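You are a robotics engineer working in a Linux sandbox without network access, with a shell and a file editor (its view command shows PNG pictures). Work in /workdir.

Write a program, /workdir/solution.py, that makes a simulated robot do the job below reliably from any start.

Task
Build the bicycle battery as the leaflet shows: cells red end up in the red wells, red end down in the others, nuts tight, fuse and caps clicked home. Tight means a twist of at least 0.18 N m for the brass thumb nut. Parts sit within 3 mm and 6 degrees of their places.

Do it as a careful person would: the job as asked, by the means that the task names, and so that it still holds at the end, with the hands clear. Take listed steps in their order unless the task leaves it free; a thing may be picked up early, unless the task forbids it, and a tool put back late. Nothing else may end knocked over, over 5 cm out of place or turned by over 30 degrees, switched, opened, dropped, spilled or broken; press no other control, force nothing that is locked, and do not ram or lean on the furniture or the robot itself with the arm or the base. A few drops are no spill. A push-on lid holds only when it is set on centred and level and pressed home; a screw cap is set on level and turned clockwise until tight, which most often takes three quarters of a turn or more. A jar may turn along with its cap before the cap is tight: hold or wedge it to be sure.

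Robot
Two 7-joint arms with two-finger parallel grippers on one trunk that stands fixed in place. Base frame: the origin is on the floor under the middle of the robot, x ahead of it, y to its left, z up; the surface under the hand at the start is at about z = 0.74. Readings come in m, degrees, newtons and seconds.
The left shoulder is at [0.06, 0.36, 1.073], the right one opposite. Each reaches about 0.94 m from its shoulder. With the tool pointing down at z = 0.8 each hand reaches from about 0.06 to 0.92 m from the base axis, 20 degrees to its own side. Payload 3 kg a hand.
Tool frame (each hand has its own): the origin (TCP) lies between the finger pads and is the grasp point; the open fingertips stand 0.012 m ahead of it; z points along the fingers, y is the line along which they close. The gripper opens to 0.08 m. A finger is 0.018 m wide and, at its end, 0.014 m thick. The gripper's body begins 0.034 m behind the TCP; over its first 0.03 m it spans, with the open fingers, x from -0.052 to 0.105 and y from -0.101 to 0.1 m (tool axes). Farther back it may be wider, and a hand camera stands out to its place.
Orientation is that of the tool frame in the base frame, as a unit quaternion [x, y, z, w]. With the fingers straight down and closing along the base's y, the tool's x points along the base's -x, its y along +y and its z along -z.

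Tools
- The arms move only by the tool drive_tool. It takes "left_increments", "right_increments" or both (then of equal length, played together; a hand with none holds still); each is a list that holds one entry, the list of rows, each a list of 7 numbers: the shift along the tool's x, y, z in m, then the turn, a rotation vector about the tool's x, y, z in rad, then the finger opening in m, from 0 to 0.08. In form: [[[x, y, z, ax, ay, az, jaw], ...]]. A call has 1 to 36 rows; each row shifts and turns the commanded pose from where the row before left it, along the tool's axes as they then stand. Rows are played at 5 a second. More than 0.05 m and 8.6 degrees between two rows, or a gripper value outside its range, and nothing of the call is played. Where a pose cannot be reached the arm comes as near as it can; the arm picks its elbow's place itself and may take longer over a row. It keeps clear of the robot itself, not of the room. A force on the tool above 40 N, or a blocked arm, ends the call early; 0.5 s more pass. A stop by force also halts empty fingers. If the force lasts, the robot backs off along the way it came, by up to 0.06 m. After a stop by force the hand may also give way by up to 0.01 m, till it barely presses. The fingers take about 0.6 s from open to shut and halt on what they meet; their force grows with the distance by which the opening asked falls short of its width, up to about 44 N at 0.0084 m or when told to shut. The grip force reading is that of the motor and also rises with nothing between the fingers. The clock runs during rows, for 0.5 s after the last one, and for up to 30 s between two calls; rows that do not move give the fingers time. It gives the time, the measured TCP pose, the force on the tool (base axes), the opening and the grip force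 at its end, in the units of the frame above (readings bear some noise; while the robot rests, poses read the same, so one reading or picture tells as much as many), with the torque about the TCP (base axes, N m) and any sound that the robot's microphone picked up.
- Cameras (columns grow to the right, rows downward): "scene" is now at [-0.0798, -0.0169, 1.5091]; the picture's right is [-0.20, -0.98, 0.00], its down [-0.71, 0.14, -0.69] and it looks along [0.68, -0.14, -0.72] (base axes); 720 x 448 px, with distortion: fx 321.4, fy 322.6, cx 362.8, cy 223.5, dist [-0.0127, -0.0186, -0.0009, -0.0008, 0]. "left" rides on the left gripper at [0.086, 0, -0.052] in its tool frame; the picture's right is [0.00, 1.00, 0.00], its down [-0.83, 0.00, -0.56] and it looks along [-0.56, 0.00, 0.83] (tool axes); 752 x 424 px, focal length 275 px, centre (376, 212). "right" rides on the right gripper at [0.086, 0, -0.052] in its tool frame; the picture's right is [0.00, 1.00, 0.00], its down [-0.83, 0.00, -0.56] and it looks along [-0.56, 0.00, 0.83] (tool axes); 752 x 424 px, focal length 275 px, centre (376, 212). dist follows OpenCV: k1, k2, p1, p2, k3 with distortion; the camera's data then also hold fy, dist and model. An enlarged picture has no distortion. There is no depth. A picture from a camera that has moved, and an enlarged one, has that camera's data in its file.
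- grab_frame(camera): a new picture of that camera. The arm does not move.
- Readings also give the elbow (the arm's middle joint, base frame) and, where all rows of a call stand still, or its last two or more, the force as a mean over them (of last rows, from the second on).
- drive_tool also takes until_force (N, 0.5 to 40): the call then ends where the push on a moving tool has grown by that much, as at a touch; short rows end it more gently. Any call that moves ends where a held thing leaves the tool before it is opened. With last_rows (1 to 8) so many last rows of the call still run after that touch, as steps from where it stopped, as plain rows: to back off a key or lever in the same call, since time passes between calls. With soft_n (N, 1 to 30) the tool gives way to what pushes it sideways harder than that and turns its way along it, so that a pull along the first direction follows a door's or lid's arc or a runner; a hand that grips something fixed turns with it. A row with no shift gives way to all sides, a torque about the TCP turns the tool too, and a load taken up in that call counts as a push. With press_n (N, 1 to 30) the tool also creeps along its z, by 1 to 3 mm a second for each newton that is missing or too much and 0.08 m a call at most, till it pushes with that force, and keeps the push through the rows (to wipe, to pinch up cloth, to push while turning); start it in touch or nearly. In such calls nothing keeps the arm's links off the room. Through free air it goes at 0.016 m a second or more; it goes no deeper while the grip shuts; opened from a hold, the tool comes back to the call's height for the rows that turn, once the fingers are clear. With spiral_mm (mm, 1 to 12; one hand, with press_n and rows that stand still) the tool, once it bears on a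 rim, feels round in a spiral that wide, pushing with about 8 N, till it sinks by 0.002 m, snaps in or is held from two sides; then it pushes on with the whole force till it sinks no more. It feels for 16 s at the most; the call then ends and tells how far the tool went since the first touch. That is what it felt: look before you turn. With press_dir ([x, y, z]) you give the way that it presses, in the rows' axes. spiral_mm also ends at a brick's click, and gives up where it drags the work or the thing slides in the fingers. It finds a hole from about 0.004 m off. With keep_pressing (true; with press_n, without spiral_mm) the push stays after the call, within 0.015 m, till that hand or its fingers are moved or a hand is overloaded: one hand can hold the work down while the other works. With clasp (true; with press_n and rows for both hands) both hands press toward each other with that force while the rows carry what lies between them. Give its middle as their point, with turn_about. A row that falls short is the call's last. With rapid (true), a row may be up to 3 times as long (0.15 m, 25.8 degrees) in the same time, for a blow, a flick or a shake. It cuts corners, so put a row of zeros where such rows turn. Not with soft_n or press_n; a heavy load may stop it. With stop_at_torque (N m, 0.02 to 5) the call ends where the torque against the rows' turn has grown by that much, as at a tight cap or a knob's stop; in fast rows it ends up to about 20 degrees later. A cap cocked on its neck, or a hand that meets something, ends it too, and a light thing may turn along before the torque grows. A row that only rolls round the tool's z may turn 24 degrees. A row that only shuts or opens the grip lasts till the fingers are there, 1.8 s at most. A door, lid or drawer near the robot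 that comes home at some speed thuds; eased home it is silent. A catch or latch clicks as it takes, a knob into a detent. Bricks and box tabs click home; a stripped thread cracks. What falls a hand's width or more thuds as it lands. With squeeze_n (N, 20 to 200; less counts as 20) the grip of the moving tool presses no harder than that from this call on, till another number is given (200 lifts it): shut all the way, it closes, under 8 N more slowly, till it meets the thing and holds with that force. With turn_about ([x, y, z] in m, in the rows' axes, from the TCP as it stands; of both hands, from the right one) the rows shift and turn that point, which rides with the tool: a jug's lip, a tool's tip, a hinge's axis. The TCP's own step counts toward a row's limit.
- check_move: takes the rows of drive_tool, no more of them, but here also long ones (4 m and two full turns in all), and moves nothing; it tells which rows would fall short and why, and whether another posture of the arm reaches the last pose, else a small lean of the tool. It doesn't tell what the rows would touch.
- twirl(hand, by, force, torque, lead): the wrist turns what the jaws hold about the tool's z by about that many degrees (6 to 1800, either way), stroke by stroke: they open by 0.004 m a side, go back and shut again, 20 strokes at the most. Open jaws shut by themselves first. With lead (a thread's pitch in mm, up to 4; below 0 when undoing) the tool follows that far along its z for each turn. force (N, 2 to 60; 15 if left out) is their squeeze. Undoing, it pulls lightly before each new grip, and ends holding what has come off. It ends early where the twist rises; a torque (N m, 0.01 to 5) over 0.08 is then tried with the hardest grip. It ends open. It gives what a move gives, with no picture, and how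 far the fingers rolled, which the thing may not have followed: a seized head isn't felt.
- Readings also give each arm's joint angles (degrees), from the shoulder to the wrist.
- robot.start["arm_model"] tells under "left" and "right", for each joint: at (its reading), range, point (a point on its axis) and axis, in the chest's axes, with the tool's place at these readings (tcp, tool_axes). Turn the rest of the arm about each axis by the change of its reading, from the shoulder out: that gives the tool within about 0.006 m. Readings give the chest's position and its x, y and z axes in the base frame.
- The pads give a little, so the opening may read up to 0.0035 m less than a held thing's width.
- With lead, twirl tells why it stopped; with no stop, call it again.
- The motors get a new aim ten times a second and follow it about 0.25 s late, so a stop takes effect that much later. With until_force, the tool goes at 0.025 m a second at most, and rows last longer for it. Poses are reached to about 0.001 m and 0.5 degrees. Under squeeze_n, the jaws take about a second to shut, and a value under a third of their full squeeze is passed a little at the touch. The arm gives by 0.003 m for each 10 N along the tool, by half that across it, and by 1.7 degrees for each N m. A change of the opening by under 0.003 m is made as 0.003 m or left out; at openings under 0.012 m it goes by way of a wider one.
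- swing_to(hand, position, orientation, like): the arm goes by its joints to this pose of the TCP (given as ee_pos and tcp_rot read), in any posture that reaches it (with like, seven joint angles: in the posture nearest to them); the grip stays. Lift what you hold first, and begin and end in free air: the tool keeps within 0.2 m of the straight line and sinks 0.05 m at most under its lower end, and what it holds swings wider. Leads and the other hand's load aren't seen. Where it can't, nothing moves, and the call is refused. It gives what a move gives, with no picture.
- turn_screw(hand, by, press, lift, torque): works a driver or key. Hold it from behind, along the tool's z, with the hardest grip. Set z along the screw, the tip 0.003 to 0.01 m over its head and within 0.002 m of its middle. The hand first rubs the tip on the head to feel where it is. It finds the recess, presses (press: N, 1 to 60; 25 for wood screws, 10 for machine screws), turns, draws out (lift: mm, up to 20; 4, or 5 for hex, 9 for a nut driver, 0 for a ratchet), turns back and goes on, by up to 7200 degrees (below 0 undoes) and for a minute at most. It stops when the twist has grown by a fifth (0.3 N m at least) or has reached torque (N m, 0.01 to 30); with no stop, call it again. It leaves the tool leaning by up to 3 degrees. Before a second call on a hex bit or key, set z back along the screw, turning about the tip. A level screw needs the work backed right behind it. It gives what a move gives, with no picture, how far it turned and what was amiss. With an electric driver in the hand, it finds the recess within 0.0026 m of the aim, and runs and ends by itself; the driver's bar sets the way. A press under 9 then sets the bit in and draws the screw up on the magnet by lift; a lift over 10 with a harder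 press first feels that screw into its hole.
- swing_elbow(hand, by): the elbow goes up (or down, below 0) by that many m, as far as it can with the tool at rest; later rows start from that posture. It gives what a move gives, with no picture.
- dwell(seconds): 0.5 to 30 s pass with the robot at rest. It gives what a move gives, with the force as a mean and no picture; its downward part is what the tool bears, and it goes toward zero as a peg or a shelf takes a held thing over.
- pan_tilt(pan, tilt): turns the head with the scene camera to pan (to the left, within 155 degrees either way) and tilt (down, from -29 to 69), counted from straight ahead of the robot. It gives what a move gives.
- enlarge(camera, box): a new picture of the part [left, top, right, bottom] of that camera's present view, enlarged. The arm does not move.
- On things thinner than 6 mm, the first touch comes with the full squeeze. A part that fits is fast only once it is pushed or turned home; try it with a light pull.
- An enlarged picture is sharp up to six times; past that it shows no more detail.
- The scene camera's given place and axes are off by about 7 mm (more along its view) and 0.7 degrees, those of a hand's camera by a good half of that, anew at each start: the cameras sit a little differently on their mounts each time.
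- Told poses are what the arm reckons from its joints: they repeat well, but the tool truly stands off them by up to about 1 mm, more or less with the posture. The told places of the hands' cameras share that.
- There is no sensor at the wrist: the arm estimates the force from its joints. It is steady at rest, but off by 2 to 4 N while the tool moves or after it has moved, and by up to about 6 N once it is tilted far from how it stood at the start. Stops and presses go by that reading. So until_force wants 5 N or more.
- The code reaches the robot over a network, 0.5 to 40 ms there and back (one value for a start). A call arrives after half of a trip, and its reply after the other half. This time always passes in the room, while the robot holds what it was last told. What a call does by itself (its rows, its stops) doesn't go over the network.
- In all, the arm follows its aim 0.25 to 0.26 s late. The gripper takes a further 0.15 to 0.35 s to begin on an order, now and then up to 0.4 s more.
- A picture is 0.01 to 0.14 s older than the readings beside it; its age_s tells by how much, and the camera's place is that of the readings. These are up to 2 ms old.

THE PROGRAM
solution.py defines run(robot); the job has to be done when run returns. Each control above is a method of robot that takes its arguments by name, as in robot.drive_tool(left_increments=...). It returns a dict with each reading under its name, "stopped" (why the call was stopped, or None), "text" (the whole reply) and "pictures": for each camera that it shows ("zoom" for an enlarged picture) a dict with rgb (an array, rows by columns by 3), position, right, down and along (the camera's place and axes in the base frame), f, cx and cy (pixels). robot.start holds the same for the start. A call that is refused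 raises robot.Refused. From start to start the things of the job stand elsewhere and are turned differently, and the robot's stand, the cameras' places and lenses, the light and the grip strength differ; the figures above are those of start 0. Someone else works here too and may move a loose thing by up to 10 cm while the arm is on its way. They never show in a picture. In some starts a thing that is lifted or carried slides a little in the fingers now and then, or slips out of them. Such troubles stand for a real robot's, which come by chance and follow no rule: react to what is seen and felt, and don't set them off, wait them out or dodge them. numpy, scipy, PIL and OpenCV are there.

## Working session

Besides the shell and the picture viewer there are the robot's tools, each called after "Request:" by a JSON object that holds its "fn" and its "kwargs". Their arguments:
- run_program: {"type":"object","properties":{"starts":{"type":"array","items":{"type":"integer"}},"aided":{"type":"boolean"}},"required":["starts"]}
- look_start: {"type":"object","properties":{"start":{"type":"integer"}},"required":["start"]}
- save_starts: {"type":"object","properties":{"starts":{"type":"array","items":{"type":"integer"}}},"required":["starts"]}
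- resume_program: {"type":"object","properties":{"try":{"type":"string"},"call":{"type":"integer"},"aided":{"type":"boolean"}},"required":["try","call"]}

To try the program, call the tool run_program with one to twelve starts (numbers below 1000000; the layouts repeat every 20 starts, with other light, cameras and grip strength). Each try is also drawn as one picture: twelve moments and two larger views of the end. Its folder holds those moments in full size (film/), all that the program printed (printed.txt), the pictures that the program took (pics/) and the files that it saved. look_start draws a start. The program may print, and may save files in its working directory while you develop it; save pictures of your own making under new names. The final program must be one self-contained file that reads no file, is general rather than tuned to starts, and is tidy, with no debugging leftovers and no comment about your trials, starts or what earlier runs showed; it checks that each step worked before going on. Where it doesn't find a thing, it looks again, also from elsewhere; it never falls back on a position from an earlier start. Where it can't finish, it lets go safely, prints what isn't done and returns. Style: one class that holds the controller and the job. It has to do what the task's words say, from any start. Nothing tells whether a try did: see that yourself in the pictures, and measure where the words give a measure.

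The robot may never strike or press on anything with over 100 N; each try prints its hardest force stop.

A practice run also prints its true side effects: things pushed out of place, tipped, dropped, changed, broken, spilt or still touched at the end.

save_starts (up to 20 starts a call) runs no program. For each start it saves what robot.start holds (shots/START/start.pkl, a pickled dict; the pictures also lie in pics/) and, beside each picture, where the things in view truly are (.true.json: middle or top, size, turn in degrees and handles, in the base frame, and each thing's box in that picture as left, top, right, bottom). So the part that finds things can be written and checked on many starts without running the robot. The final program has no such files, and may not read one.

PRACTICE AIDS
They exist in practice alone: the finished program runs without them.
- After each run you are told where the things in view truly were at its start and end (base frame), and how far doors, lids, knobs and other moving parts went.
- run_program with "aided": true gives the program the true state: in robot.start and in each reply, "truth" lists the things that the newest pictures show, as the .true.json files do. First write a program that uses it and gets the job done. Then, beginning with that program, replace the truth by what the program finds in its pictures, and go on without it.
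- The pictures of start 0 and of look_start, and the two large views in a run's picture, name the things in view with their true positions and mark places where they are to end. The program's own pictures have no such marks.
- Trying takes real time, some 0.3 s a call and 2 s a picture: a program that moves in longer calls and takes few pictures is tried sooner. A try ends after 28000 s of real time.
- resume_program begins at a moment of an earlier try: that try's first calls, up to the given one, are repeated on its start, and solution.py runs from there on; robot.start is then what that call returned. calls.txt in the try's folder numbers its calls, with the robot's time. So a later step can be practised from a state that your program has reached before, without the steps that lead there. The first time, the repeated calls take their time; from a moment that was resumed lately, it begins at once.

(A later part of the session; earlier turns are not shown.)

Request:
{"fn": "run_program", "kwargs": {"starts": [111,112,113,114,115,116,117,118,119,120,121,122]}}

```text
start 111: the program ran to its end; ended at 1259 s after 771 calls; force stops 0; side effects: none; picture: runs/028_start111/film.png
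truly, at the start (base frame, m): battery base middle [0.734, -0.115, 0.801], turned 96.0 degrees; lithium cell middle [0.646, 0.196, 0.78], turned -81.0 degrees; lithium cell middle [0.624, 0.332, 0.78], turned -81.0 degrees; lithium cell middle [0.688, 0.25, 0.78], turned -81.0 degrees; lithium cell middle [0.631, 0.287, 0.78], turned -81.0 degrees; lithium cell middle [0.695, 0.204, 0.78], turned -81.0 degrees; lithium cell middle [0.673, 0.34, 0.78], turned -81.0 degrees; lithium cell middle [0.639, 0.242, 0.78], turned -81.0 degrees; lithium cell middle [0.703, 0.159, 0.78], turned -81.0 degrees; lithium cell middle [0.681, 0.295, 0.78], turned -81.0 degrees; lithium cell middle [0.653, 0.151, 0.78], turned -81.0 degrees; cell holder middle [0.485, -0.338, 0.759], turned -131.0 degrees; contact board middle [0.537, -0.19, 0.758], turned 180.0 degrees; battery cover middle [0.794, -0.365, 0.797], turned 36.0 degrees; spacer tube middle [0.697, 0.094, 0.758], turned 15.0 degrees; spacer tube middle [0.491, 0.272, 0.758], turned 139.0 degrees
truly, at the end (base frame, m): battery base middle [0.738, -0.113, 0.801], turned 94.0 degrees; battery cover middle [0.738, -0.113, 0.805], turned 94.0 degrees; brass thumb nut middle [0.743, -0.187, 0.861], turned -126.0 degrees; brass thumb nut middle [0.732, -0.04, 0.861], turned -47.0 degrees; socket cap middle [0.74, -0.134, 0.862], turned -175.0 degrees; socket cap middle [0.737, -0.092, 0.862], turned 3.0 degrees
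The battery is built.

start 112: the program ran to its end; ended at 1073 s after 652 calls; force stops 0; side effects: none; picture: runs/028_start112/film.png
truly, at the start (base frame, m): battery base middle [0.586, -0.131, 0.801], turned 49.0 degrees; lithium cell middle [0.611, 0.129, 0.78], turned -112.0 degrees; lithium cell middle [0.662, 0.258, 0.78], turned -112.0 degrees; lithium cell middle [0.674, 0.154, 0.78], turned -112.0 degrees; lithium cell middle [0.645, 0.215, 0.78], turned -112.0 degrees; lithium cell middle [0.657, 0.111, 0.78], turned -112.0 degrees; lithium cell middle [0.708, 0.239, 0.78], turned -112.0 degrees; lithium cell middle [0.628, 0.172, 0.78], turned -112.0 degrees; lithium cell middle [0.64, 0.068, 0.78], turned -112.0 degrees; lithium cell middle [0.691, 0.196, 0.78], turned -112.0 degrees; lithium cell middle [0.594, 0.087, 0.78], turned -112.0 degrees; cell holder middle [0.402, -0.378, 0.746], turned 96.0 degrees; contact board middle [0.561, -0.35, 0.765], turned -90.0 degrees; battery cover middle [0.653, -0.425, 0.797], turned -86.0 degrees; spacer tube middle [0.476, -0.06, 0.758], turned 99.0 degrees; spacer tube middle [0.433, 0.144, 0.758], turned -49.0 degrees
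truly, at the end (base frame, m): battery base middle [0.575, -0.131, 0.801], turned 53.0 degrees; lithium cell middle [0.595, -0.084, 0.783], turned -134.0 degrees; lithium cell middle [0.58, -0.104, 0.783], turned -134.0 degrees; lithium cell middle [0.535, -0.164, 0.783], turned -164.0 degrees; lithium cell middle [0.55, -0.143, 0.783], turned 136.0 degrees; lithium cell middle [0.566, -0.124, 0.783], turned -119.0 degrees; cell holder middle [0.575, -0.131, 0.812], turned 53.0 degrees; contact board middle [0.575, -0.131, 0.826], turned -127.0 degrees; battery cover middle [0.575, -0.131, 0.805], turned 53.0 degrees; blade fuse middle [0.576, -0.131, 0.837], turned -127.0 degrees; brass thumb nut middle [0.62, -0.072, 0.861], turned -9.0 degrees; brass thumb nut middle [0.53, -0.19, 0.861], turned -104.0 degrees; socket cap middle [0.588, -0.114, 0.862], turned -6.0 degrees; socket cap middle [0.562, -0.148, 0.862], turned 125.0 degrees
The battery is built.

start 113: the program ran to its end; ended at 1681 s after 962 calls; force stops 0; side effects: none; picture: runs/028_start113/film.png
truly, at the start (base frame, m): 
truly, at the end (base frame, m): battery base middle [0.612, -0.007, 0.801], turned 22.0 degrees; lithium cell middle [0.63, 0.014, 0.783], turned -53.0 degrees; lithium cell middle [0.56, -0.014, 0.783], turned -54.0 degrees; lithium cell middle [0.654, 0.023, 0.783], turned -54.0 degrees; lithium cell middle [0.583, -0.005, 0.783], turned -9.0 degrees; lithium cell middle [0.606, 0.005, 0.783], turned -98.0 degrees; cell holder middle [0.611, -0.007, 0.812], turned -158.0 degrees; contact board middle [0.611, -0.007, 0.826], turned -158.0 degrees; battery cover middle [0.591, -0.447, 0.77], turned -107.0 degrees; spacer tube middle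 [0.681, 0.02, 0.788], turned -175.0 degrees; spacer tube middle [0.542, -0.035, 0.788], turned -124.0 degrees; blade fuse middle [0.611, -0.008, 0.837], turned -158.0 degrees; brass thumb nut middle [0.503, 0.179, 0.746], turned -78.0 degrees; brass thumb nut middle [0.44, 0.048, 0.746], turned -84.0 degrees; socket cap middle [0.41, 0.094, 0.747], turned -5.0 degrees; socket cap middle [0.463, -0.123, 0.747], turned 57.0 degrees
Not done: 1 x cover, 2 x nut, 2 x cap

start 114: the program ran to its end; ended at 1556 s after 1019 calls; force stops 4, the hardest at 42 N; side effects: none; picture: runs/028_start114/film.png
truly, at the start (base frame, m): battery base middle [0.436, -0.086, 0.801], turned 178.0 degrees; lithium cell middle [0.544, 0.107, 0.78], turned -120.0 degrees; lithium cell middle [0.612, 0.227, 0.78], turned -120.0 degrees; lithium cell middle [0.61, 0.122, 0.78], turned -120.0 degrees; lithium cell middle [0.589, 0.187, 0.78], turned -120.0 degrees; lithium cell middle [0.587, 0.082, 0.78], turned -120.0 degrees; lithium cell middle [0.656, 0.202, 0.78], turned -120.0 degrees; lithium cell middle [0.567, 0.147, 0.78], turned -120.0 degrees; lithium cell middle [0.564, 0.042, 0.78], turned -120.0 degrees; lithium cell middle [0.633, 0.162, 0.78], turned -120.0 degrees; lithium cell middle [0.521, 0.067, 0.78], turned -120.0 degrees; cell holder middle [0.343, -0.358, 0.759], turned -99.0 degrees; contact board middle [0.511, -0.35, 0.765], turned -90.0 degrees; battery cover middle [0.647, -0.419, 0.797], turned -60.0 degrees; spacer tube middle [0.663, -0.038, 0.758], turned -64.0 degrees; spacer tube middle [0.346, 0.033, 0.758], turned -126.0 degrees
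truly, at the end (base frame, m): battery base middle [0.429, -0.082, 0.801], turned 170.0 degrees; battery cover middle [0.429, -0.082, 0.805], turned -10.0 degrees; brass thumb nut middle [0.502, -0.095, 0.861], turned -40.0 degrees; brass thumb nut middle [0.356, -0.069, 0.861], turned 154.0 degrees; socket cap middle [0.45, -0.085, 0.862], turned 159.0 degrees; socket cap middle [0.408, -0.078, 0.862], turned 165.0 degrees
The battery is built.

start 115: the program ran to its end; ended at 1130 s after 711 calls; force stops 0; side effects: none; picture: runs/028_start115/film.png
truly, at the start (base frame, m): 
truly, at the end (base frame, m): battery base middle [0.67, 0.043, 0.801], turned 151.0 degrees; cell holder middle [0.669, 0.043, 0.812], turned 151.0 degrees; contact board middle [0.669, 0.043, 0.826], turned -29.0 degrees; battery cover middle [0.669, 0.044, 0.805], turned 151.0 degrees; brass thumb nut middle [0.734, 0.007, 0.861], turned -93.0 degrees; brass thumb nut middle [0.605, 0.079, 0.861], turned 37.0 degrees; socket cap middle [0.651, 0.054, 0.862], turned -143.0 degrees; socket cap middle [0.688, 0.034, 0.862], turned -135.0 degrees
The battery is built.

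start 116: the program ran to its end; ended at 979 s after 607 calls; force stops 0; side effects: none; picture: runs/028_start116/film.png
truly, at the start (base frame, m): battery base middle [0.668, 0.007, 0.801], turned -98.0 degrees; lithium cell middle [0.612, 0.195, 0.78], turned -95.0 degrees; lithium cell middle [0.625, 0.332, 0.78], turned -95.0 degrees; lithium cell middle [0.667, 0.236, 0.78], turned -95.0 degrees; lithium cell middle [0.621, 0.287, 0.78], turned -95.0 degrees; lithium cell middle [0.662, 0.19, 0.78], turned -95.0 degrees; lithium cell middle [0.675, 0.328, 0.78], turned -95.0 degrees; lithium cell middle [0.617, 0.241, 0.78], turned -95.0 degrees; lithium cell middle [0.658, 0.144, 0.78], turned -95.0 degrees; lithium cell middle [0.671, 0.282, 0.78], turned -95.0 degrees; lithium cell middle [0.608, 0.149, 0.78], turned -95.0 degrees; cell holder middle [0.444, -0.377, 0.763], turned 116.0 degrees; contact board middle [0.643, -0.368, 0.752], turned 12.0 degrees; battery cover middle [0.706, -0.216, 0.797], turned 99.0 degrees; spacer tube middle [0.531, 0.018, 0.758], turned 161.0 degrees; spacer tube middle [0.493, 0.009, 0.758], turned -147.0 degrees
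truly, at the end (base frame, m): battery base middle [0.661, 0.008, 0.801], turned -97.0 degrees; cell holder middle [0.661, 0.008, 0.812], turned -97.0 degrees; contact board middle [0.661, 0.008, 0.826], turned 83.0 degrees; battery cover middle [0.661, 0.008, 0.805], turned 83.0 degrees; blade fuse middle [0.661, 0.009, 0.838], turned 83.0 degrees; brass thumb nut middle [0.67, 0.081, 0.861], turned 17.0 degrees; brass thumb nut middle [0.652, -0.065, 0.861], turned 165.0 degrees; socket cap middle [0.663, 0.029, 0.862], turned -130.0 degrees; socket cap middle [0.658, -0.013, 0.862], turned -153.0 degrees
The battery is built.

start 117: the program ran to its end; ended at 1092 s after 640 calls; force stops 0; side effects: none; picture: runs/028_start117/film.png
truly, at the start (base frame, m): 
truly, at the end (base frame, m): battery base middle [0.651, -0.08, 0.801], turned -8.0 degrees; lithium cell middle [0.628, -0.064, 0.783], turned -129.0 degrees; lithium cell middle [0.603, -0.06, 0.783], turned -83.0 degrees; lithium cell middle [0.677, -0.071, 0.783], turned -160.0 degrees; lithium cell middle [0.701, -0.075, 0.783], turned -128.0 degrees; lithium cell middle [0.652, -0.068, 0.783], turned -98.0 degrees; cell holder middle [0.651, -0.08, 0.812], turned -8.0 degrees; contact board middle [0.651, -0.08, 0.826], turned -8.0 degrees; battery cover middle [0.651, -0.08, 0.805], turned 172.0 degrees; blade fuse middle [0.652, -0.08, 0.837], turned -8.0 degrees; brass thumb nut middle [0.724, -0.09, 0.861], turned -14.0 degrees; brass thumb nut middle [0.577, -0.069, 0.861], turned -125.0 degrees; socket cap middle [0.671, -0.083, 0.862], turned 67.0 degrees; socket cap middle [0.63, -0.077, 0.862], turned -66.0 degrees
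The battery is built.

start 118: the program ran to its end; ended at 868 s after 561 calls; force stops 0; side effects: none; picture: runs/028_start118/film.png
truly, at the start (base frame, m): battery base middle [0.698, -0.156, 0.801], turned -160.0 degrees; lithium cell middle [0.714, 0.066, 0.78], turned -82.0 degrees; lithium cell middle [0.695, 0.203, 0.78], turned -82.0 degrees; lithium cell middle [0.757, 0.119, 0.78], turned -82.0 degrees; lithium cell middle [0.701, 0.157, 0.78], turned -82.0 degrees; lithium cell middle [0.764, 0.073, 0.78], turned -82.0 degrees; lithium cell middle [0.744, 0.21, 0.78], turned -82.0 degrees; lithium cell middle [0.708, 0.112, 0.78], turned -82.0 degrees; lithium cell middle [0.77, 0.028, 0.78], turned -82.0 degrees; lithium cell middle [0.751, 0.164, 0.78], turned -82.0 degrees; lithium cell middle [0.721, 0.021, 0.78], turned -82.0 degrees; cell holder middle [0.475, -0.361, 0.759], turned 81.0 degrees; contact board middle [0.59, -0.366, 0.765], turned -82.0 degrees; battery cover middle [0.751, -0.353, 0.797], turned 107.0 degrees; spacer tube middle [0.54, 0.253, 0.758], turned -162.0 degrees; spacer tube middle [0.581, 0.033, 0.758], turned -29.0 degrees
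truly, at the end (base frame, m): battery base middle [0.698, -0.156, 0.801], turned -160.0 degrees; lithium cell middle [0.694, -0.144, 0.783], turned -123.0 degrees; lithium cell middle [0.702, -0.168, 0.783], turned 163.0 degrees; lithium cell middle [0.678, -0.176, 0.783], turned -12.0 degrees; lithium cell middle [0.655, -0.184, 0.783], turned 102.0 degrees; lithium cell middle [0.646, -0.16, 0.783], turned -126.0 degrees; lithium cell middle [0.67, -0.152, 0.783], turned -77.0 degrees; lithium cell middle [0.741, -0.127, 0.783], turned -81.0 degrees; lithium cell middle [0.749, -0.151, 0.783], turned -79.0 degrees; lithium cell middle [0.726, -0.159, 0.783], turned -94.0 degrees; lithium cell middle [0.718, -0.136, 0.783], turned -93.0 degrees; cell holder middle [0.698, -0.156, 0.812], turned 20.0 degrees; contact board middle [0.698, -0.156, 0.826], turned 20.0 degrees; battery cover middle [0.751, -0.353, 0.797], turned 107.0 degrees; spacer tube middle [0.628, -0.181, 0.788], turned 20.0 degrees; blade fuse middle [0.726, -0.246, 0.743], turned 54.0 degrees
Not done: 1 x fuse, 1 x cover, 2 x nut, 2 x cap

start 119: the program ran to its end; ended at 1204 s after 717 calls; force stops 0; side effects: none; picture: runs/028_start119/film.png
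truly, at the start (base frame, m): battery base middle [0.549, -0.014, 0.801], turned 89.0 degrees; lithium cell middle [0.6, 0.188, 0.78], turned -58.0 degrees; lithium cell middle [0.528, 0.305, 0.78], turned -58.0 degrees; lithium cell middle [0.619, 0.253, 0.78], turned -58.0 degrees; lithium cell middle [0.552, 0.266, 0.78], turned -58.0 degrees; lithium cell middle [0.643, 0.214, 0.78], turned -58.0 degrees; lithium cell middle [0.571, 0.332, 0.78], turned -58.0 degrees; lithium cell middle [0.576, 0.227, 0.78], turned -58.0 degrees; lithium cell middle [0.667, 0.175, 0.78], turned -58.0 degrees; lithium cell middle [0.595, 0.293, 0.78], turned -58.0 degrees; lithium cell middle [0.625, 0.149, 0.78], turned -58.0 degrees; cell holder middle [0.349, -0.255, 0.746], turned 87.0 degrees; contact board middle [0.518, -0.299, 0.765], turned -48.0 degrees; battery cover middle [0.712, -0.288, 0.797], turned 157.0 degrees; spacer tube middle [0.508, 0.439, 0.758], turned -94.0 degrees; spacer tube middle [0.56, 0.401, 0.758], turned -80.0 degrees
truly, at the end (base frame, m): battery base middle [0.544, -0.013, 0.801], turned 87.0 degrees; battery cover middle [0.544, -0.013, 0.805], turned -94.0 degrees; brass thumb nut middle [0.54, -0.087, 0.861], turned -96.0 degrees; brass thumb nut middle [0.549, 0.061, 0.861], turned -92.0 degrees; socket cap middle [0.543, -0.034, 0.862], turned -177.0 degrees; socket cap middle [0.546, 0.008, 0.862], turned -61.0 degrees
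The battery is built.

start 120: the program ran to its end; ended at 1175 s after 705 calls; force stops 1, the hardest at 41 N; side effects: none; picture: runs/028_start120/film.png
truly, at the start (base frame, m): battery base middle [0.638, -0.197, 0.801], turned -105.0 degrees; lithium cell middle [0.685, 0.04, 0.78], turned -105.0 degrees; lithium cell middle [0.721, 0.173, 0.78], turned -105.0 degrees; lithium cell middle [0.746, 0.071, 0.78], turned -105.0 degrees; lithium cell middle [0.709, 0.129, 0.78], turned -105.0 degrees; lithium cell middle [0.734, 0.027, 0.78], turned -105.0 degrees; lithium cell middle [0.769, 0.16, 0.78], turned -105.0 degrees; lithium cell middle [0.697, 0.084, 0.78], turned -105.0 degrees; lithium cell middle [0.722, -0.017, 0.78], turned -105.0 degrees; lithium cell middle [0.757, 0.116, 0.78], turned -105.0 degrees; lithium cell middle [0.673, -0.004, 0.78], turned -105.0 degrees; cell holder middle [0.473, -0.425, 0.759], turned -13.0 degrees; contact board middle [0.593, -0.453, 0.765], turned -104.0 degrees; battery cover middle [0.766, -0.216, 0.797], turned 70.0 degrees; spacer tube middle [0.599, 0.143, 0.758], turned -121.0 degrees; spacer tube middle [0.449, -0.153, 0.758], turned -1.0 degrees
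truly, at the end (base frame, m): battery base middle [0.637, -0.194, 0.801], turned -104.0 degrees; battery cover middle [0.636, -0.193, 0.805], turned 76.0 degrees; brass thumb nut middle [0.618, -0.266, 0.861], turned -32.0 degrees; brass thumb nut middle [0.655, -0.122, 0.861], turned -17.0 degrees; socket cap middle [0.642, -0.173, 0.862], turned 95.0 degrees; socket cap middle [0.631, -0.214, 0.862], turned 51.0 degrees
The battery is built.

start 121: the program ran to its end; ended at 1136 s after 663 calls; force stops 0; side effects: none; picture: runs/028_start121/film.png
truly, at the start (base frame, m): battery base middle [0.604, -0.139, 0.801], turned 137.0 degrees; lithium cell middle [0.5, 0.152, 0.78], turned -87.0 degrees; lithium cell middle [0.494, 0.29, 0.78], turned -87.0 degrees; lithium cell middle [0.548, 0.2, 0.78], turned -87.0 degrees; lithium cell middle [0.496, 0.244, 0.78], turned -87.0 degrees; lithium cell middle [0.55, 0.154, 0.78], turned -87.0 degrees; lithium cell middle [0.544, 0.292, 0.78], turned -87.0 degrees; lithium cell middle [0.498, 0.198, 0.78], turned -87.0 degrees; lithium cell middle [0.552, 0.109, 0.78], turned -87.0 degrees; lithium cell middle [0.546, 0.246, 0.78], turned -87.0 degrees; lithium cell middle [0.502, 0.106, 0.78], turned -87.0 degrees; cell holder middle [0.434, -0.351, 0.763], turned 87.0 degrees; contact board middle [0.52, -0.362, 0.765], turned -87.0 degrees; battery cover middle [0.762, -0.435, 0.797], turned 8.0 degrees; spacer tube middle [0.688, 0.078, 0.758], turned -155.0 degrees; spacer tube middle [0.371, -0.1, 0.758], turned 148.0 degrees
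truly, at the end (base frame, m): battery base middle [0.603, -0.146, 0.801], turned 137.0 degrees; cell holder middle [0.603, -0.147, 0.812], turned -43.0 degrees; contact board middle [0.603, -0.147, 0.826], turned -43.0 degrees; battery cover middle [0.603, -0.147, 0.805], turned -43.0 degrees; spacer tube middle [0.549, -0.097, 0.788], turned 134.0 degrees; blade fuse middle [0.604, -0.147, 0.837], turned -43.0 degrees; brass thumb nut middle [0.657, -0.197, 0.861], turned -51.0 degrees; brass thumb nut middle [0.549, -0.096, 0.861], turned 8.0 degrees; socket cap middle [0.476, -0.125, 0.747], turned -18.0 degrees; socket cap middle [0.355, -0.3, 0.747], turned 129.0 degrees
Not done: 2 x cap

start 122: the program ran to its end; ended at 1077 s after 646 calls; force stops 0; side effects: none; picture: runs/028_start122/film.png
truly, at the start (base frame, m): battery base middle [0.551, -0.151, 0.801], turned -72.0 degrees; lithium cell middle [0.509, 0.07, 0.78], turned -98.0 degrees; lithium cell middle [0.528, 0.207, 0.78], turned -98.0 degrees; lithium cell middle [0.565, 0.109, 0.78], turned -98.0 degrees; lithium cell middle [0.521, 0.161, 0.78], turned -98.0 degrees; lithium cell middle [0.558, 0.063, 0.78], turned -98.0 degrees; lithium cell middle [0.577, 0.2, 0.78], turned -98.0 degrees; lithium cell middle [0.515, 0.116, 0.78], turned -98.0 degrees; lithium cell middle [0.552, 0.018, 0.78], turned -98.0 degrees; lithium cell middle [0.571, 0.155, 0.78], turned -98.0 degrees; lithium cell middle [0.503, 0.025, 0.78], turned -98.0 degrees; cell holder middle [0.398, -0.489, 0.758], turned -55.0 degrees; contact board middle [0.531, -0.439, 0.765], turned -95.0 degrees; battery cover middle [0.647, -0.39, 0.797], turned -102.0 degrees; spacer tube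 middle [0.679, 0.217, 0.758], turned -134.0 degrees; spacer tube middle [0.429, -0.036, 0.758], turned 83.0 degrees
truly, at the end (base frame, m): battery base middle [0.547, -0.156, 0.801], turned -73.0 degrees; cell holder middle [0.547, -0.156, 0.812], turned 107.0 degrees; contact board middle [0.547, -0.157, 0.826], turned -73.0 degrees; battery cover middle [0.547, -0.157, 0.805], turned -73.0 degrees; spacer tube middle [0.526, -0.086, 0.788], turned 168.0 degrees; blade fuse middle [0.547, -0.157, 0.837], turned -73.0 degrees; brass thumb nut middle [0.569, -0.227, 0.861], turned -61.0 degrees; brass thumb nut middle [0.525, -0.086, 0.861], turned -166.0 degrees; socket cap middle [0.553, -0.177, 0.862], turned 166.0 degrees; socket cap middle [0.541, -0.137, 0.862], turned -114.0 degrees
The battery is built.
```

```bash
cd /workdir; cat dev/br; for r in 111 112 113 114 115 116 117 118 119 120 121 122; do echo "== $r"; grep -v "^ \|^\[" runs/028_start$r/log.txt | uniq -c | cut -c1-120; grep -h "heard: .*thud\|heard: .*crack" runs/028_start$r/log.txt | wc -l; done
```

```text
#!/bin/bash
# brief log: one line per step
python3 - "$@" <<'P'
import sys,re,glob
for f in sorted(glob.glob(f'/workdir/runs/{sys.argv[1]}*/log.txt') or glob.glob(f'/workdir/runs/{sys.argv[1]}*/printed.txt')):
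    print('==',f); line=''
    for l in open(f):
        l=l.rstrip()
        m=re.match(r'\s+fit#(\d+) (\w+) v\d+ s=([\d.]+) n=(\d+) d=\[(.*?)\] r=\[(.*?)\]',l)
        if m:
            d=[float(x) for x in m[5].split()]
            if m[2]=='inspect':
                k=re.search(r' I(\d+):(\d+)(x\d+)?$',line); v=round(float(m[3])*100)
                if k: line=line[:k.start()]+(f" I{m[1]}:{v}" if v>int(k[2]) else f" I{k[1]}:{k[2]}")+f"x{int((k[3] or 'x1')[1:])+1}"
                else: line+=f" I{m[1]}:{v}"
                continue
            line+=f" {m[2][0].upper()}{m[1]}:{float(m[3])*100:.0f}"+(f"(z{d[2]:.1f})" if m[2][0]=='h' else f"({max(map(abs,d)):.1f})"); continue
        if l.startswith('      play'):
            if 'ok=False' in l: line+=' STOP['+l.split()[1]+' '+re.search(r'z=[\d.]+',l)[0]+(' '+re.search(r'\d+ N',l)[0] if 'limit' in l else '')+']'
            continue
        if 'stops so far' in l and 'heard' not in l: continue
        if l.startswith('      >>'): line+=' '+l.strip()[3:70]; continue
        if 'GRASP' in l: m=re.search(r'GRASP (.*?) (left|right).*tilt (\d+) slant (\d+)',l); line+=f" <{m[2][0]} sl{m[4]}>"; continue
        if 'INSERT' in l: line+=' <in '+re.search(r'lift \S+',l)[0][5:]+'>'; continue
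        if 'swing' in l: line+=' SWING'; continue
        if 'DONE' in l: print(l.split(' base')[0],line); line=''; continue
        if l.startswith('      ') and '(' in l and len(sys.argv)<3: continue
        if line: print('   ',line); line=''
        print(l[:200])
P
== 111
      1 red cell: it slipped out of the fingers
      1 nut: it slipped out of the fingers
      1 nut: it is not where it was seen
      1 The battery is built.
0
== 112
      1 fuse: it had to be pushed into the open
      1 The battery is built.
0
== 113
      1 board: it slipped out of the fingers
      1 cover: it slipped out of the fingers
      2 cover: it is not found
      1 cover: it is not on its seat
      4 cover: it is not found
      1 Not done: 1 x cover, 2 x nut, 2 x cap
1
== 114
      4 fuse: it doesn't go down
      1 cover: it is not where it was seen
      1 nut: it didn't go in
      1 nut: it doesn't go down
      1 nut: it didn't go in
      1 The battery is built.
0
== 115
      3 fuse: it is not where it was seen
      1 The battery is built.
0
== 116
      1 The battery is built.
0
== 117
      1 The battery is built.
0
== 118
      1 fuse: it is not on its seat
      3 fuse: no hand can take it
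      1 fuse: the jaws didn't take it
      1 fuse: no hand can take it
      1 fuse: it is not where it was seen
      1 Not done: 1 x fuse, 1 x cover, 2 x nut, 2 x cap
0
== 119
      1 holder: it slipped out of the fingers
      1 nut: it slipped out of the fingers
      1 The battery is built.
1
== 120
      1 fuse: it doesn't go down
      1 nut: it is not where it was seen
      1 The battery is built.
0
== 121
      1 fuse: it is not where it was seen
      8 cap: it found no way there; nothing moved
      1 Not done: 2 x cap
0
== 122
      1 The battery is built.
0
```

```bash
cd /workdir; tail -42 runs/028_start121/log.txt | cut -c1-260 | head -30
```

```text
      fit#363 height_over_seat v215 s=0.88 n=164 d=[-0.54 -0.52  1.24] r=[-0.3  -0.33 -0.  ]
      fit#364 height_over_seat v215 s=0.88 n=164 d=[-0.53 -0.56 -2.22] r=[-0.29 -0.32 -0.  ]
[1061s c625] DONE nut 18 base [ 603.1 -146.6] 137.9
[1069s c628]    swing left [10.0, -49.3, -31.0, 135.0, -23.2, 90.0, 18.3] -> [-37.0, -40.1, 0.6, 136.4, 0.0, 83.5, -6.7]
      fit#365 inspect v216 s=0.97 n=121 d=[ 0.22 -0.57 -0.06] r=[ 0. -0.  0.]
      fit#366 look_closely v216 s=0.97 n=121 d=[ 0.   -0.01 -0.01] r=[ 0.01 -0.05  0.  ]
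      play c632 lower left ok=True {'until_force': 10} z=779.3 err=[ 0.77 -1.01  0.36] rot=[ 0.33 -0.09  0.13] F=[0.3, 1.0, 1.2] T=[-0.06, 0.1, 0.1] jaw=32.0/0N None
      fit#367 inspect v217 s=0.95 n=316 d=[0.14 0.14 0.  ] r=[-0.01 -0.01 -0.  ]
      fit#368 look_closely v217 s=0.96 n=195 d=[ 0.08 -0.01 -0.08] r=[-0.06 -0.11 -0.  ]
      play c634 lower left ok=True {'until_force': 7} z=754.5 err=[-0.27  0.25  0.56] rot=[-0.24  0.05 -0.46] F=[0.1, 1.1, 0.7] T=[-0.12, 0.02, 0.11] jaw=32.0/0N None
[1084s c634] GRASP cap left at [ 355.37 -303.05  746.54] tilt 0 slant 0 grip [ 0.  0. 14.] q [-86. -66. 141.  76.  45.  54.  15.]
      play c635 grasp left ok=True {'squeeze_n': 30} z=754.6 err=[-0.1  0.   0.1] rot=[-0.  0. -0.] F=[0.1, 1.2, 0.5] T=[-0.12, 0.03, 0.11] jaw=18.3/28N None
      fit#369 grasp v218 s=0.85 n=107 d=[-0.15  0.25  0.02] r=[-0.01  0.02 -0.  ]
[1088s c637] INSERT cap [21.  0.] cost 1.5 lift 0.0 slant 0 held [-0.2   0.14  0.64]
   REFUSED swing_to it found no way there; nothing moved
cap: it found no way there; nothing moved
   REFUSED swing_to it found no way there; nothing moved
cap: it found no way there; nothing moved
   REFUSED swing_to it found no way there; nothing moved
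cap: it found no way there; nothing moved
   REFUSED swing_to it found no way there; nothing moved
cap: it found no way there; nothing moved
   REFUSED swing_to it found no way there; nothing moved
cap: it found no way there; nothing moved
   REFUSED swing_to it found no way there; nothing moved
cap: it found no way there; nothing moved
      >> ['left hand out of reach, approached as far as the arm can: row 1 (row 1: the arm is stretched; short by 0.025 m and 0.0 degrees)']
      play c650 travel left ok=False {} z=1199.3 err=[  0.1   0.1 -49.8] rot=[0. 0. 0.] F=[0.3, 0.6, 0.0] T=[-0.12, 0.03, 0.1] jaw=18.3/28N None
   REFUSED swing_to it found no way there; nothing moved
cap: it found no way there; nothing moved
```

```bash
cd /workdir; awk '/DONE board/{f=1} f' runs/028_start118/log.txt | grep -v "fit#.*inspect" | cut -c1-250 | head -70
```

```text
[563s c340] DONE board 14 base [ 697.85 -155.34] -160.6
[570s c343]    swing left [2.5, -46.7, -26.8, 135.6, -19.2, 87.9, 13.8] -> [-36.5, -40.3, 0.0, 136.7, 0.1, 83.5, -7.0]
[580s c360] identify 8s missing {} base (array([ 698.85, -157.02]), -160.4)
      lea45(941,-212) cov62(752,-354) fus99(459,-118) nut95(576,112) cap90(528,-144) nut90(476,-22) cap89(578,-73)
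      fit#298 look_closely v134 s=0.89 n=93 d=[-0.02  0.   -0.02] r=[ 0.04  0.01 -0.06]
      play c363 lower right ok=True {'until_force': 10} z=794.1 err=[-0.65  0.84 -1.  ] rot=[ 0.09 -0.1  -0.25] F=[-2.8, -2.8, 0.1] T=[0.5, -0.38, 0.15] jaw=17.4/0N None
      fit#300 look_closely v135 s=0.88 n=136 d=[ 0.08 -0.04  0.08] r=[-0.15 -0.02 -0.08]
      play c365 lower right ok=True {'until_force': 7} z=770.4 err=[ 0.23  0.11 -0.06] rot=[-0.53  0.1  -0.07] F=[-1.7, -3.1, 0.1] T=[0.45, -0.19, 0.15] jaw=17.4/0N None
[601s c365] GRASP fuse right at [ 457.97 -116.8   761.36] tilt 1 slant 1 grip [ 0.  0. 20.] q [ 13.  25.  14. 141. -23.  15. -69.]
      play c366 grasp right ok=True {'squeeze_n': 40} z=770.4 err=[-0.1 -0.1  0. ] rot=[-0.1   0.06  0.  ] F=[-1.6, -2.9, 0.2] T=[0.44, -0.19, 0.14] jaw=4.2/44N None
      fit#301 grasp v136 s=0.66 n=38 d=[-0.21 -0.43 -0.01] r=[0.02 0.03 0.81]
      fit#302 grasp v136 s=0.48 n=48 d=[ 0.16  0.33 -0.02] r=[-0.01  0.02 -0.08]
      fit#303 grasp v136 s=0.54 n=52 d=[ 0.67 -0.3  -0.  ] r=[-0.02  0.02 -0.18]
[605s c368] INSERT fuse [0. 0.] cost 0.4 lift 0.0 slant 1 held [-0.26 -0.31  1.86]
      fit#304 measure_load v137 s=0.17 n=47 d=[-0.01 -0.06 -0.  ] r=[ 0.07 -0.03 -0.03]
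      fit#305 measure_load v137 s=0.33 n=57 d=[-1.05  0.34 -0.09] r=[ 0.74  1.45 -0.07]
      fit#306 measure_load v137 s=0.37 n=62 d=[-0.74 -0.01  0.4 ] r=[0.68 0.76 0.05]
      fit#307 measure_load v137 s=0.33 n=24 d=[ 2.5  -0.    0.84] r=[-0.35 -0.67 -0.03]
      fit#308 measure_load v137 s=0.37 n=70 d=[ 0.19 -0.21  0.54] r=[-0.33 -1.34  0.1 ]
      fit#309 measure_load v137 s=0.28 n=18 d=[0.17 0.03 0.07] r=[ 0.07  0.13 -0.02]
      fit#310 measure_load v137 s=0.44 n=52 d=[2.78 0.03 0.55] r=[0.06 0.53 0.  ]
      fit#311 measure_load v137 s=0.35 n=54 d=[2.17 0.33 1.08] r=[ 0.77  2.11 -0.03]
      fit#312 measure_load v137 s=0.43 n=44 d=[1.16 0.3  0.86] r=[ 0.73  1.95 -0.1 ]
      fit#313 measure_load v137 s=0.42 n=74 d=[ 0.99 -0.08 -0.26] r=[0.36 1.04 0.04]
      fit#314 measure_load v137 s=0.45 n=29 d=[2.76 0.05 0.66] r=[-0.25 -0.6   0.01]
      fit#315 locate_battery v138 s=0.92 n=484 d=[-0.33  1.68 -0.01] r=[-0.07  0.01 -0.37]
      fit#316 locate_battery v138 s=0.98 n=226 d=[ 0.19 -0.26 -0.14] r=[-0.   -0.   -0.05]
      play c373 lower right ok=True {'until_force': 10} z=863.1 err=[-0.3  0.5 -1.2] rot=[-0.39 -0.22 -0.17] F=[0.7, -3.0, 0.8] T=[0.49, -0.04, 0.2] jaw=4.2/45N None
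      fit#317 locate_battery v139 s=0.84 n=447 d=[-0.06  0.4  -0.06] r=[-0.04  0.04  0.  ]
      fit#318 locate_battery v139 s=0.94 n=170 d=[ 0.2  -0.24 -0.08] r=[-0.    0.   -0.05]
      play c376 push_in right ok=False {'until_force': 18} z=856.3 err=[ 1.14  0.78 18.6 ] rot=[ 0.18 -0.12 -0.17] F=[-1.3, -4.6, 0.1] T=[0.58, -0.28, 0.03] jaw=4.2/45N stopped in row 11 (right hand): the force on the tool changed by as much as was a
      fit#319 measure_load v140 s=0.30 n=30 d=[-0.01 -0.08 -0.01] r=[ 0.05 -0.02  0.02]
      fit#320 measure_load v140 s=0.39 n=23 d=[1.47 0.05 0.17] r=[-0.07  0.09  0.01]
      fit#321 measure_load v140 s=0.50 n=34 d=[-0.72  0.01 -0.36] r=[ 0.02 -0.14  0.02]
      fit#322 measure_load v140 s=0.57 n=21 d=[ 0.66  0.08 -0.52] r=[-0.14  0.    0.06]
      fit#323 measure_load v140 s=0.70 n=40 d=[ 0.5  -0.02 -0.6 ] r=[0.23 0.56 0.08]
      fit#324 measure_load v140 s=0.21 n=14 d=[ 1.36 -0.12  1.2 ] r=[ 0.01 -0.09 -0.05]
      fit#325 measure_load v140 s=0.35 n=17 d=[ 1.45 -0.13  0.6 ] r=[0.08 0.06 0.01]
      fit#326 measure_load v140 s=0.63 n=19 d=[-0.14 -0.12  0.09] r=[0.26 0.47 0.08]
      fit#327 measure_load v140 s=0.53 n=15 d=[ 0.5  -0.12  0.27] r=[-0.18 -0.6   0.  ]
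      fit#328 measure_load v140 s=0.66 n=50 d=[-0.23 -0.1  -0.64] r=[-0.2  -0.83  0.01]
      fit#329 measure_load v140 s=0.44 n=9 d=[ 1.77 -0.14  1.04] r=[0.43 0.94 0.03]
      play c382 push_in right ok=False {'until_force': 18} z=856.1 err=[ 1.14  0.88 18.4 ] rot=[ 0.07 -0.12  0.18] F=[0.0, -1.8, -1.1] T=[0.27, -0.1, 0.03] jaw=4.2/45N stopped in row 7 (right hand): the force on the tool changed by as much as was ask
      fit#330 measure_load v141 s=0.48 n=54 d=[0.02 0.07 0.01] r=[-0.03  0.01 -0.03]
      fit#331 measure_load v141 s=0.66 n=73 d=[-1.89  0.27  0.14] r=[1.01 2.32 0.11]
      fit#332 measure_load v141 s=0.57 n=70 d=[ 0.99 -0.07  0.26] r=[0.83 2.17 0.09]
      fit#333 measure_load v141 s=0.65 n=23 d=[-0.14  0.05  0.  ] r=[-0.12 -0.4  -0.1 ]
      fit#334 measure_load v141 s=0.53 n=108 d=[ 0.27 -0.15 -0.35] r=[-0.44 -1.42 -0.12]
      fit#335 measure_load v141 s=0.47 n=15 d=[ 2.16 -0.26  1.5 ] r=[ 0.05 -0.16 -0.01]
      fit#336 measure_load v141 s=0.64 n=56 d=[-0.58  0.27 -0.25] r=[ 0.2   1.24 -0.06]
      fit#337 measure_load v141 s=0.57 n=63 d=[0.42 0.03 0.66] r=[-0.4  -0.97 -0.14]
      fit#338 measure_load v141 s=0.35 n=20 d=[ 1.13 -0.03  0.62] r=[ 0.09  0.23 -0.02]
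      fit#339 measure_load v141 s=0.51 n=83 d=[ 1.02 -0.06  1.26] r=[-0.25 -0.63  0.01]
      fit#340 measure_load v141 s=0.47 n=15 d=[ 1.19 -0.13  0.54] r=[0.47 1.04 0.08]
      play c388 push_in right ok=False {'until_force': 18} z=856.3 err=[ 0.24  0.38 18.6 ] rot=[ 0.18 -0.01 -0.28] F=[-2.0, -2.4, -1.8] T=[0.39, -0.28, 0.09] jaw=4.2/45N stopped in row 8 (right hand): the force on the tool changed by as much as was a
      fit#341 measure_load v142 s=0.51 n=72 d=[0.02 0.1  0.02] r=[-0.03  0.02  0.  ]
      fit#342 measure_load v142 s=0.56 n=64 d=[1.41 0.05 0.2 ] r=[1.16 2.74 0.16]
      fit#343 measure_load v142 s=0.65 n=82 d=[ 0.34 -0.13  1.65] r=[0.53 0.57 0.1 ]
      fit#344 measure_load v142 s=0.51 n=37 d=[-0.13  0.3  -0.05] r=[-0.06  0.23 -0.13]
      fit#345 measure_load v142 s=0.57 n=122 d=[-0.39 -0.26  0.46] r=[-1.03 -3.11 -0.2 ]
      fit#346 measure_load v142 s=0.33 n=15 d=[ 1.25 -0.24  1.  ] r=[0.18 0.16 0.06]
      fit#347 measure_load v142 s=0.52 n=50 d=[ 2.08  0.13 -0.41] r=[-0.96 -1.87 -0.18]
      fit#348 measure_load v142 s=0.52 n=64 d=[2.25 0.07 0.7 ] r=[-0.76 -1.63 -0.3 ]
      fit#349 measure_load v142 s=0.63 n=57 d=[0.52 0.31 0.09] r=[-1.31 -2.48 -0.41]
      fit#350 measure_load v142 s=0.42 n=80 d=[ 1.6   0.2  -0.53] r=[-0.44 -0.82 -0.27]
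      fit#351 measure_load v142 s=0.35 n=23 d=[-0.39  0.08 -0.12] r=[ 0.01  0.18 -0.01]
      fit#352 height_over_seat v143 s=0.33 n=80 d=[0.16 0.19 1.04] r=[ 0.04  0.03 -0.16]
      fit#353 height_over_seat v143 s=0.44 n=82 d=[-0.02 -0.5  -0.13] r=[ 0.26  0.1  -0.1 ]
      fit#354 height_over_seat v143 s=0.45 n=92 d=[ 0.66 -0.68  0.1 ] r=[3.49 1.53 2.71]
      fit#355 height_over_seat v143 s=0.41 n=88 d=[-0.12 -0.45  0.67] r=[2.86 1.02 1.08]
```

```bash
cd /workdir; for d in runs/028*; do echo "== $d"; awk '/GRASP fuse/{f=1; printf "%s", substr($0,1,92)} f&&/play.* grasp/{match($0,/jaw=[0-9.]+/); printf " %s", substr($0,RSTART,RLENGTH)} f&&/fit#.* grasp/{printf " g:%s,%s",$4,$5} f&&/INSERT/{printf "\n   INS"} f&&/play.*(push_in|press)/{match($0,/z=[0-9.]+/); printf " %s:%s", $3, substr($0,RSTART,RLENGTH)} f&&/heard/{printf " SNAP"} /SET DOWN/{print " setdown"} /DONE fuse|^fuse:/{if(f)print " -> " substr($0,1,30)} /DONE fuse/{f=0}' $d/log.txt; done | cut -c1-260
```

```text
== runs/028_start111
 setdown
[741s c438] GRASP fuse right at [606.28 -70.12 761.69] tilt 2 slant 2 grip [ 0.  0. 20.] q [ jaw=18.1 g:s=0.29,n=109 g:s=0.23,n=110 g:s=0.16,n=110
   INS SNAP push_in:z=849.3 -> [762s c455] DONE fuse 15 base 
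== runs/028_start112
[609s c379] GRASP fuse left at [ 368.51 -213.85  743.26] tilt 90 slant 0 grip [ 0.   0.  12. jaw=17.9 g:s=0.76,n=93 setdown
[653s c395] GRASP fuse right at [496.03 144.92 742.57] tilt 90 slant 45 grip [ 0.    0.   17 jaw=17.9 g:s=0.97,n=159
   INS push_in:z=848.3 SNAP press:z=860.1 -> [689s c417] DONE fuse 15 base 
== runs/028_start113
[594s c377] GRASP fuse right at [491.02 -85.76 743.31] tilt 90 slant 20 grip [ 0.  0. 10.] q jaw=11.2 g:s=0.22,n=111 g:s=0.21,n=52 g:s=0.15,n=72 setdown
[634s c392] GRASP fuse right at [407.88 188.26 742.65] tilt 90 slant 45 grip [ 0.    0.   17 jaw=18.0 g:s=1.00,n=159
   INS push_in:z=851.0 push_in:z=850.7 push_in:z=850.6 SNAP press:z=858.8 -> [683s c428] DONE fuse 15 base 
== runs/028_start114
[553s c356] GRASP fuse right at [ 541.83 -194.9   763.2 ] tilt 1 slant 1 grip [ 0.  0. 20.]  jaw=4.4 g:s=0.22,n=27 g:s=0.07,n=29 g:s=0.12,n=43
   INS push_in:z=853.9 push_in:z=853.8 push_in:z=853.9 press:z=864.4 press:z=864.2 press:z=864.5 press:z=864.6 -> fuse: it doesn't go down
 press:z=864.5 press:z=864.3 press:z=864.3 press:z=864.2 -> fuse: it doesn't go down
 press:z=864.2 press:z=864.4 press:z=864.4 press:z=864.3 -> fuse: it doesn't go down
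 press:z=864.4 press:z=864.4 press:z=864.2 press:z=864.5 -> fuse: it doesn't go down
 press:z=864.4 press:z=864.3 press:z=864.1 SNAP press:z=862.7 -> [898s c595] DONE fuse 15 base 
== runs/028_start115
[669s c427] GRASP fuse right at [488.43 -28.06 760.08] tilt 2 slant 2 grip [ 0.  0. 20.] q [ jaw=4.3 g:s=0.44,n=39 g:s=0.10,n=48 g:s=0.15,n=53
   INS push_in:z=851.7 SNAP push_in:z=850.8 -> [692s c445] DONE fuse 15 base 
== runs/028_start116
[552s c351] GRASP fuse right at [ 426.36 -139.59  743.15] tilt 90 slant 45 grip [ 0.    0.   jaw=18.0 g:s=0.99,n=151
   INS push_in:z=847.7 SNAP press:z=859.5 -> [585s c370] DONE fuse 15 base 
== runs/028_start117
[614s c369] GRASP fuse right at [ 541.1  -236.9   742.59] tilt 90 slant 0 grip [ 0.   0.  12 jaw=17.7 g:s=0.94,n=137 setdown
[655s c385] GRASP fuse left at [439.68 202.56 742.21] tilt 90 slant 45 grip [ 0.    0.   17. jaw=17.7 g:s=1.00,n=159
   INS push_in:z=847.4 SNAP press:z=859.3 -> [695s c409] DONE fuse 15 base 
== runs/028_start118
[601s c365] GRASP fuse right at [ 457.97 -116.8   761.36] tilt 1 slant 1 grip [ 0.  0. 20.]  jaw=4.2 g:s=0.66,n=38 g:s=0.48,n=48 g:s=0.54,n=52
   INS push_in:z=856.3 push_in:z=856.1 push_in:z=856.3 press:z=847.5 -> fuse: it is not on its seat
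 -> fuse: no hand can take it
 -> fuse: no hand can take it
 -> fuse: no hand can take it
[770s c491] GRASP fuse left at [572.79 526.78 758.57] tilt 19 slant 31 grip [ 0.    0.   21. jaw=0.6 -> fuse: the jaws didn't take it
 -> fuse: no hand can take it
 -> fuse: it is not where it was s
== runs/028_start119
[622s c391] GRASP fuse right at [470.09 -30.08 742.23] tilt 90 slant 20 grip [ 0.  0. 10.] q jaw=18.0 g:s=0.40,n=111 g:s=0.68,n=160 setdown
[665s c408] GRASP fuse left at [384.94 264.73 742.45] tilt 90 slant 45 grip [ 0.    0.   17. jaw=18.0 g:s=0.97,n=160
   INS push_in:z=849.3 SNAP press:z=859.0 -> [706s c430] DONE fuse 15 base 
 setdown
== runs/028_start120
[583s c355] GRASP fuse right at [ 550.3  -278.85  742.3 ] tilt 90 slant 20 grip [ 0.  0. 10. jaw=17.7 g:s=0.64,n=133 setdown
[626s c370] GRASP fuse left at [488.07 246.92 742.46] tilt 90 slant 45 grip [ 0.    0.   17. jaw=18.4 g:s=0.99,n=152
   INS push_in:z=850.2 press:z=864.7 press:z=864.5 press:z=864.1 press:z=863.7 -> fuse: it doesn't go down
 press:z=862.4 SNAP press:z=860.2 -> [751s c446] DONE fuse 15 base 
== runs/028_start121
[568s c356] GRASP fuse left at [ 361.59 -244.36  742.95] tilt 90 slant 0 grip [ 0.   0.  12. jaw=17.9 g:s=0.96,n=137 setdown
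 -> fuse: it is not where it was s
[636s c391] GRASP fuse right at [425.22  82.72 743.3 ] tilt 90 slant 0 grip [ 0.   0.  12.8] jaw=17.9 g:s=0.98,n=137 setdown
[674s c405] GRASP fuse left at [390.03 173.76 742.92] tilt 90 slant 45 grip [ 0.    0.   17. jaw=17.9 g:s=0.91,n=150
   INS push_in:z=849.1 press:z=863.1 press:z=863.1 SNAP press:z=859.0 -> [738s c441] DONE fuse 15 base 
 setdown
== runs/028_start122
[610s c378] GRASP fuse left at [ 461.67 -166.69  743.14] tilt 90 slant 20 grip [ 0.  0. 10.] jaw=17.8 g:s=0.83,n=137 setdown
[654s c394] GRASP fuse right at [406.62 110.93 742.81] tilt 90 slant 45 grip [ 0.    0.   17 jaw=18.2 g:s=0.92,n=152
   INS SNAP push_in:z=844.7 -> [679s c410] DONE fuse 15 base 
```

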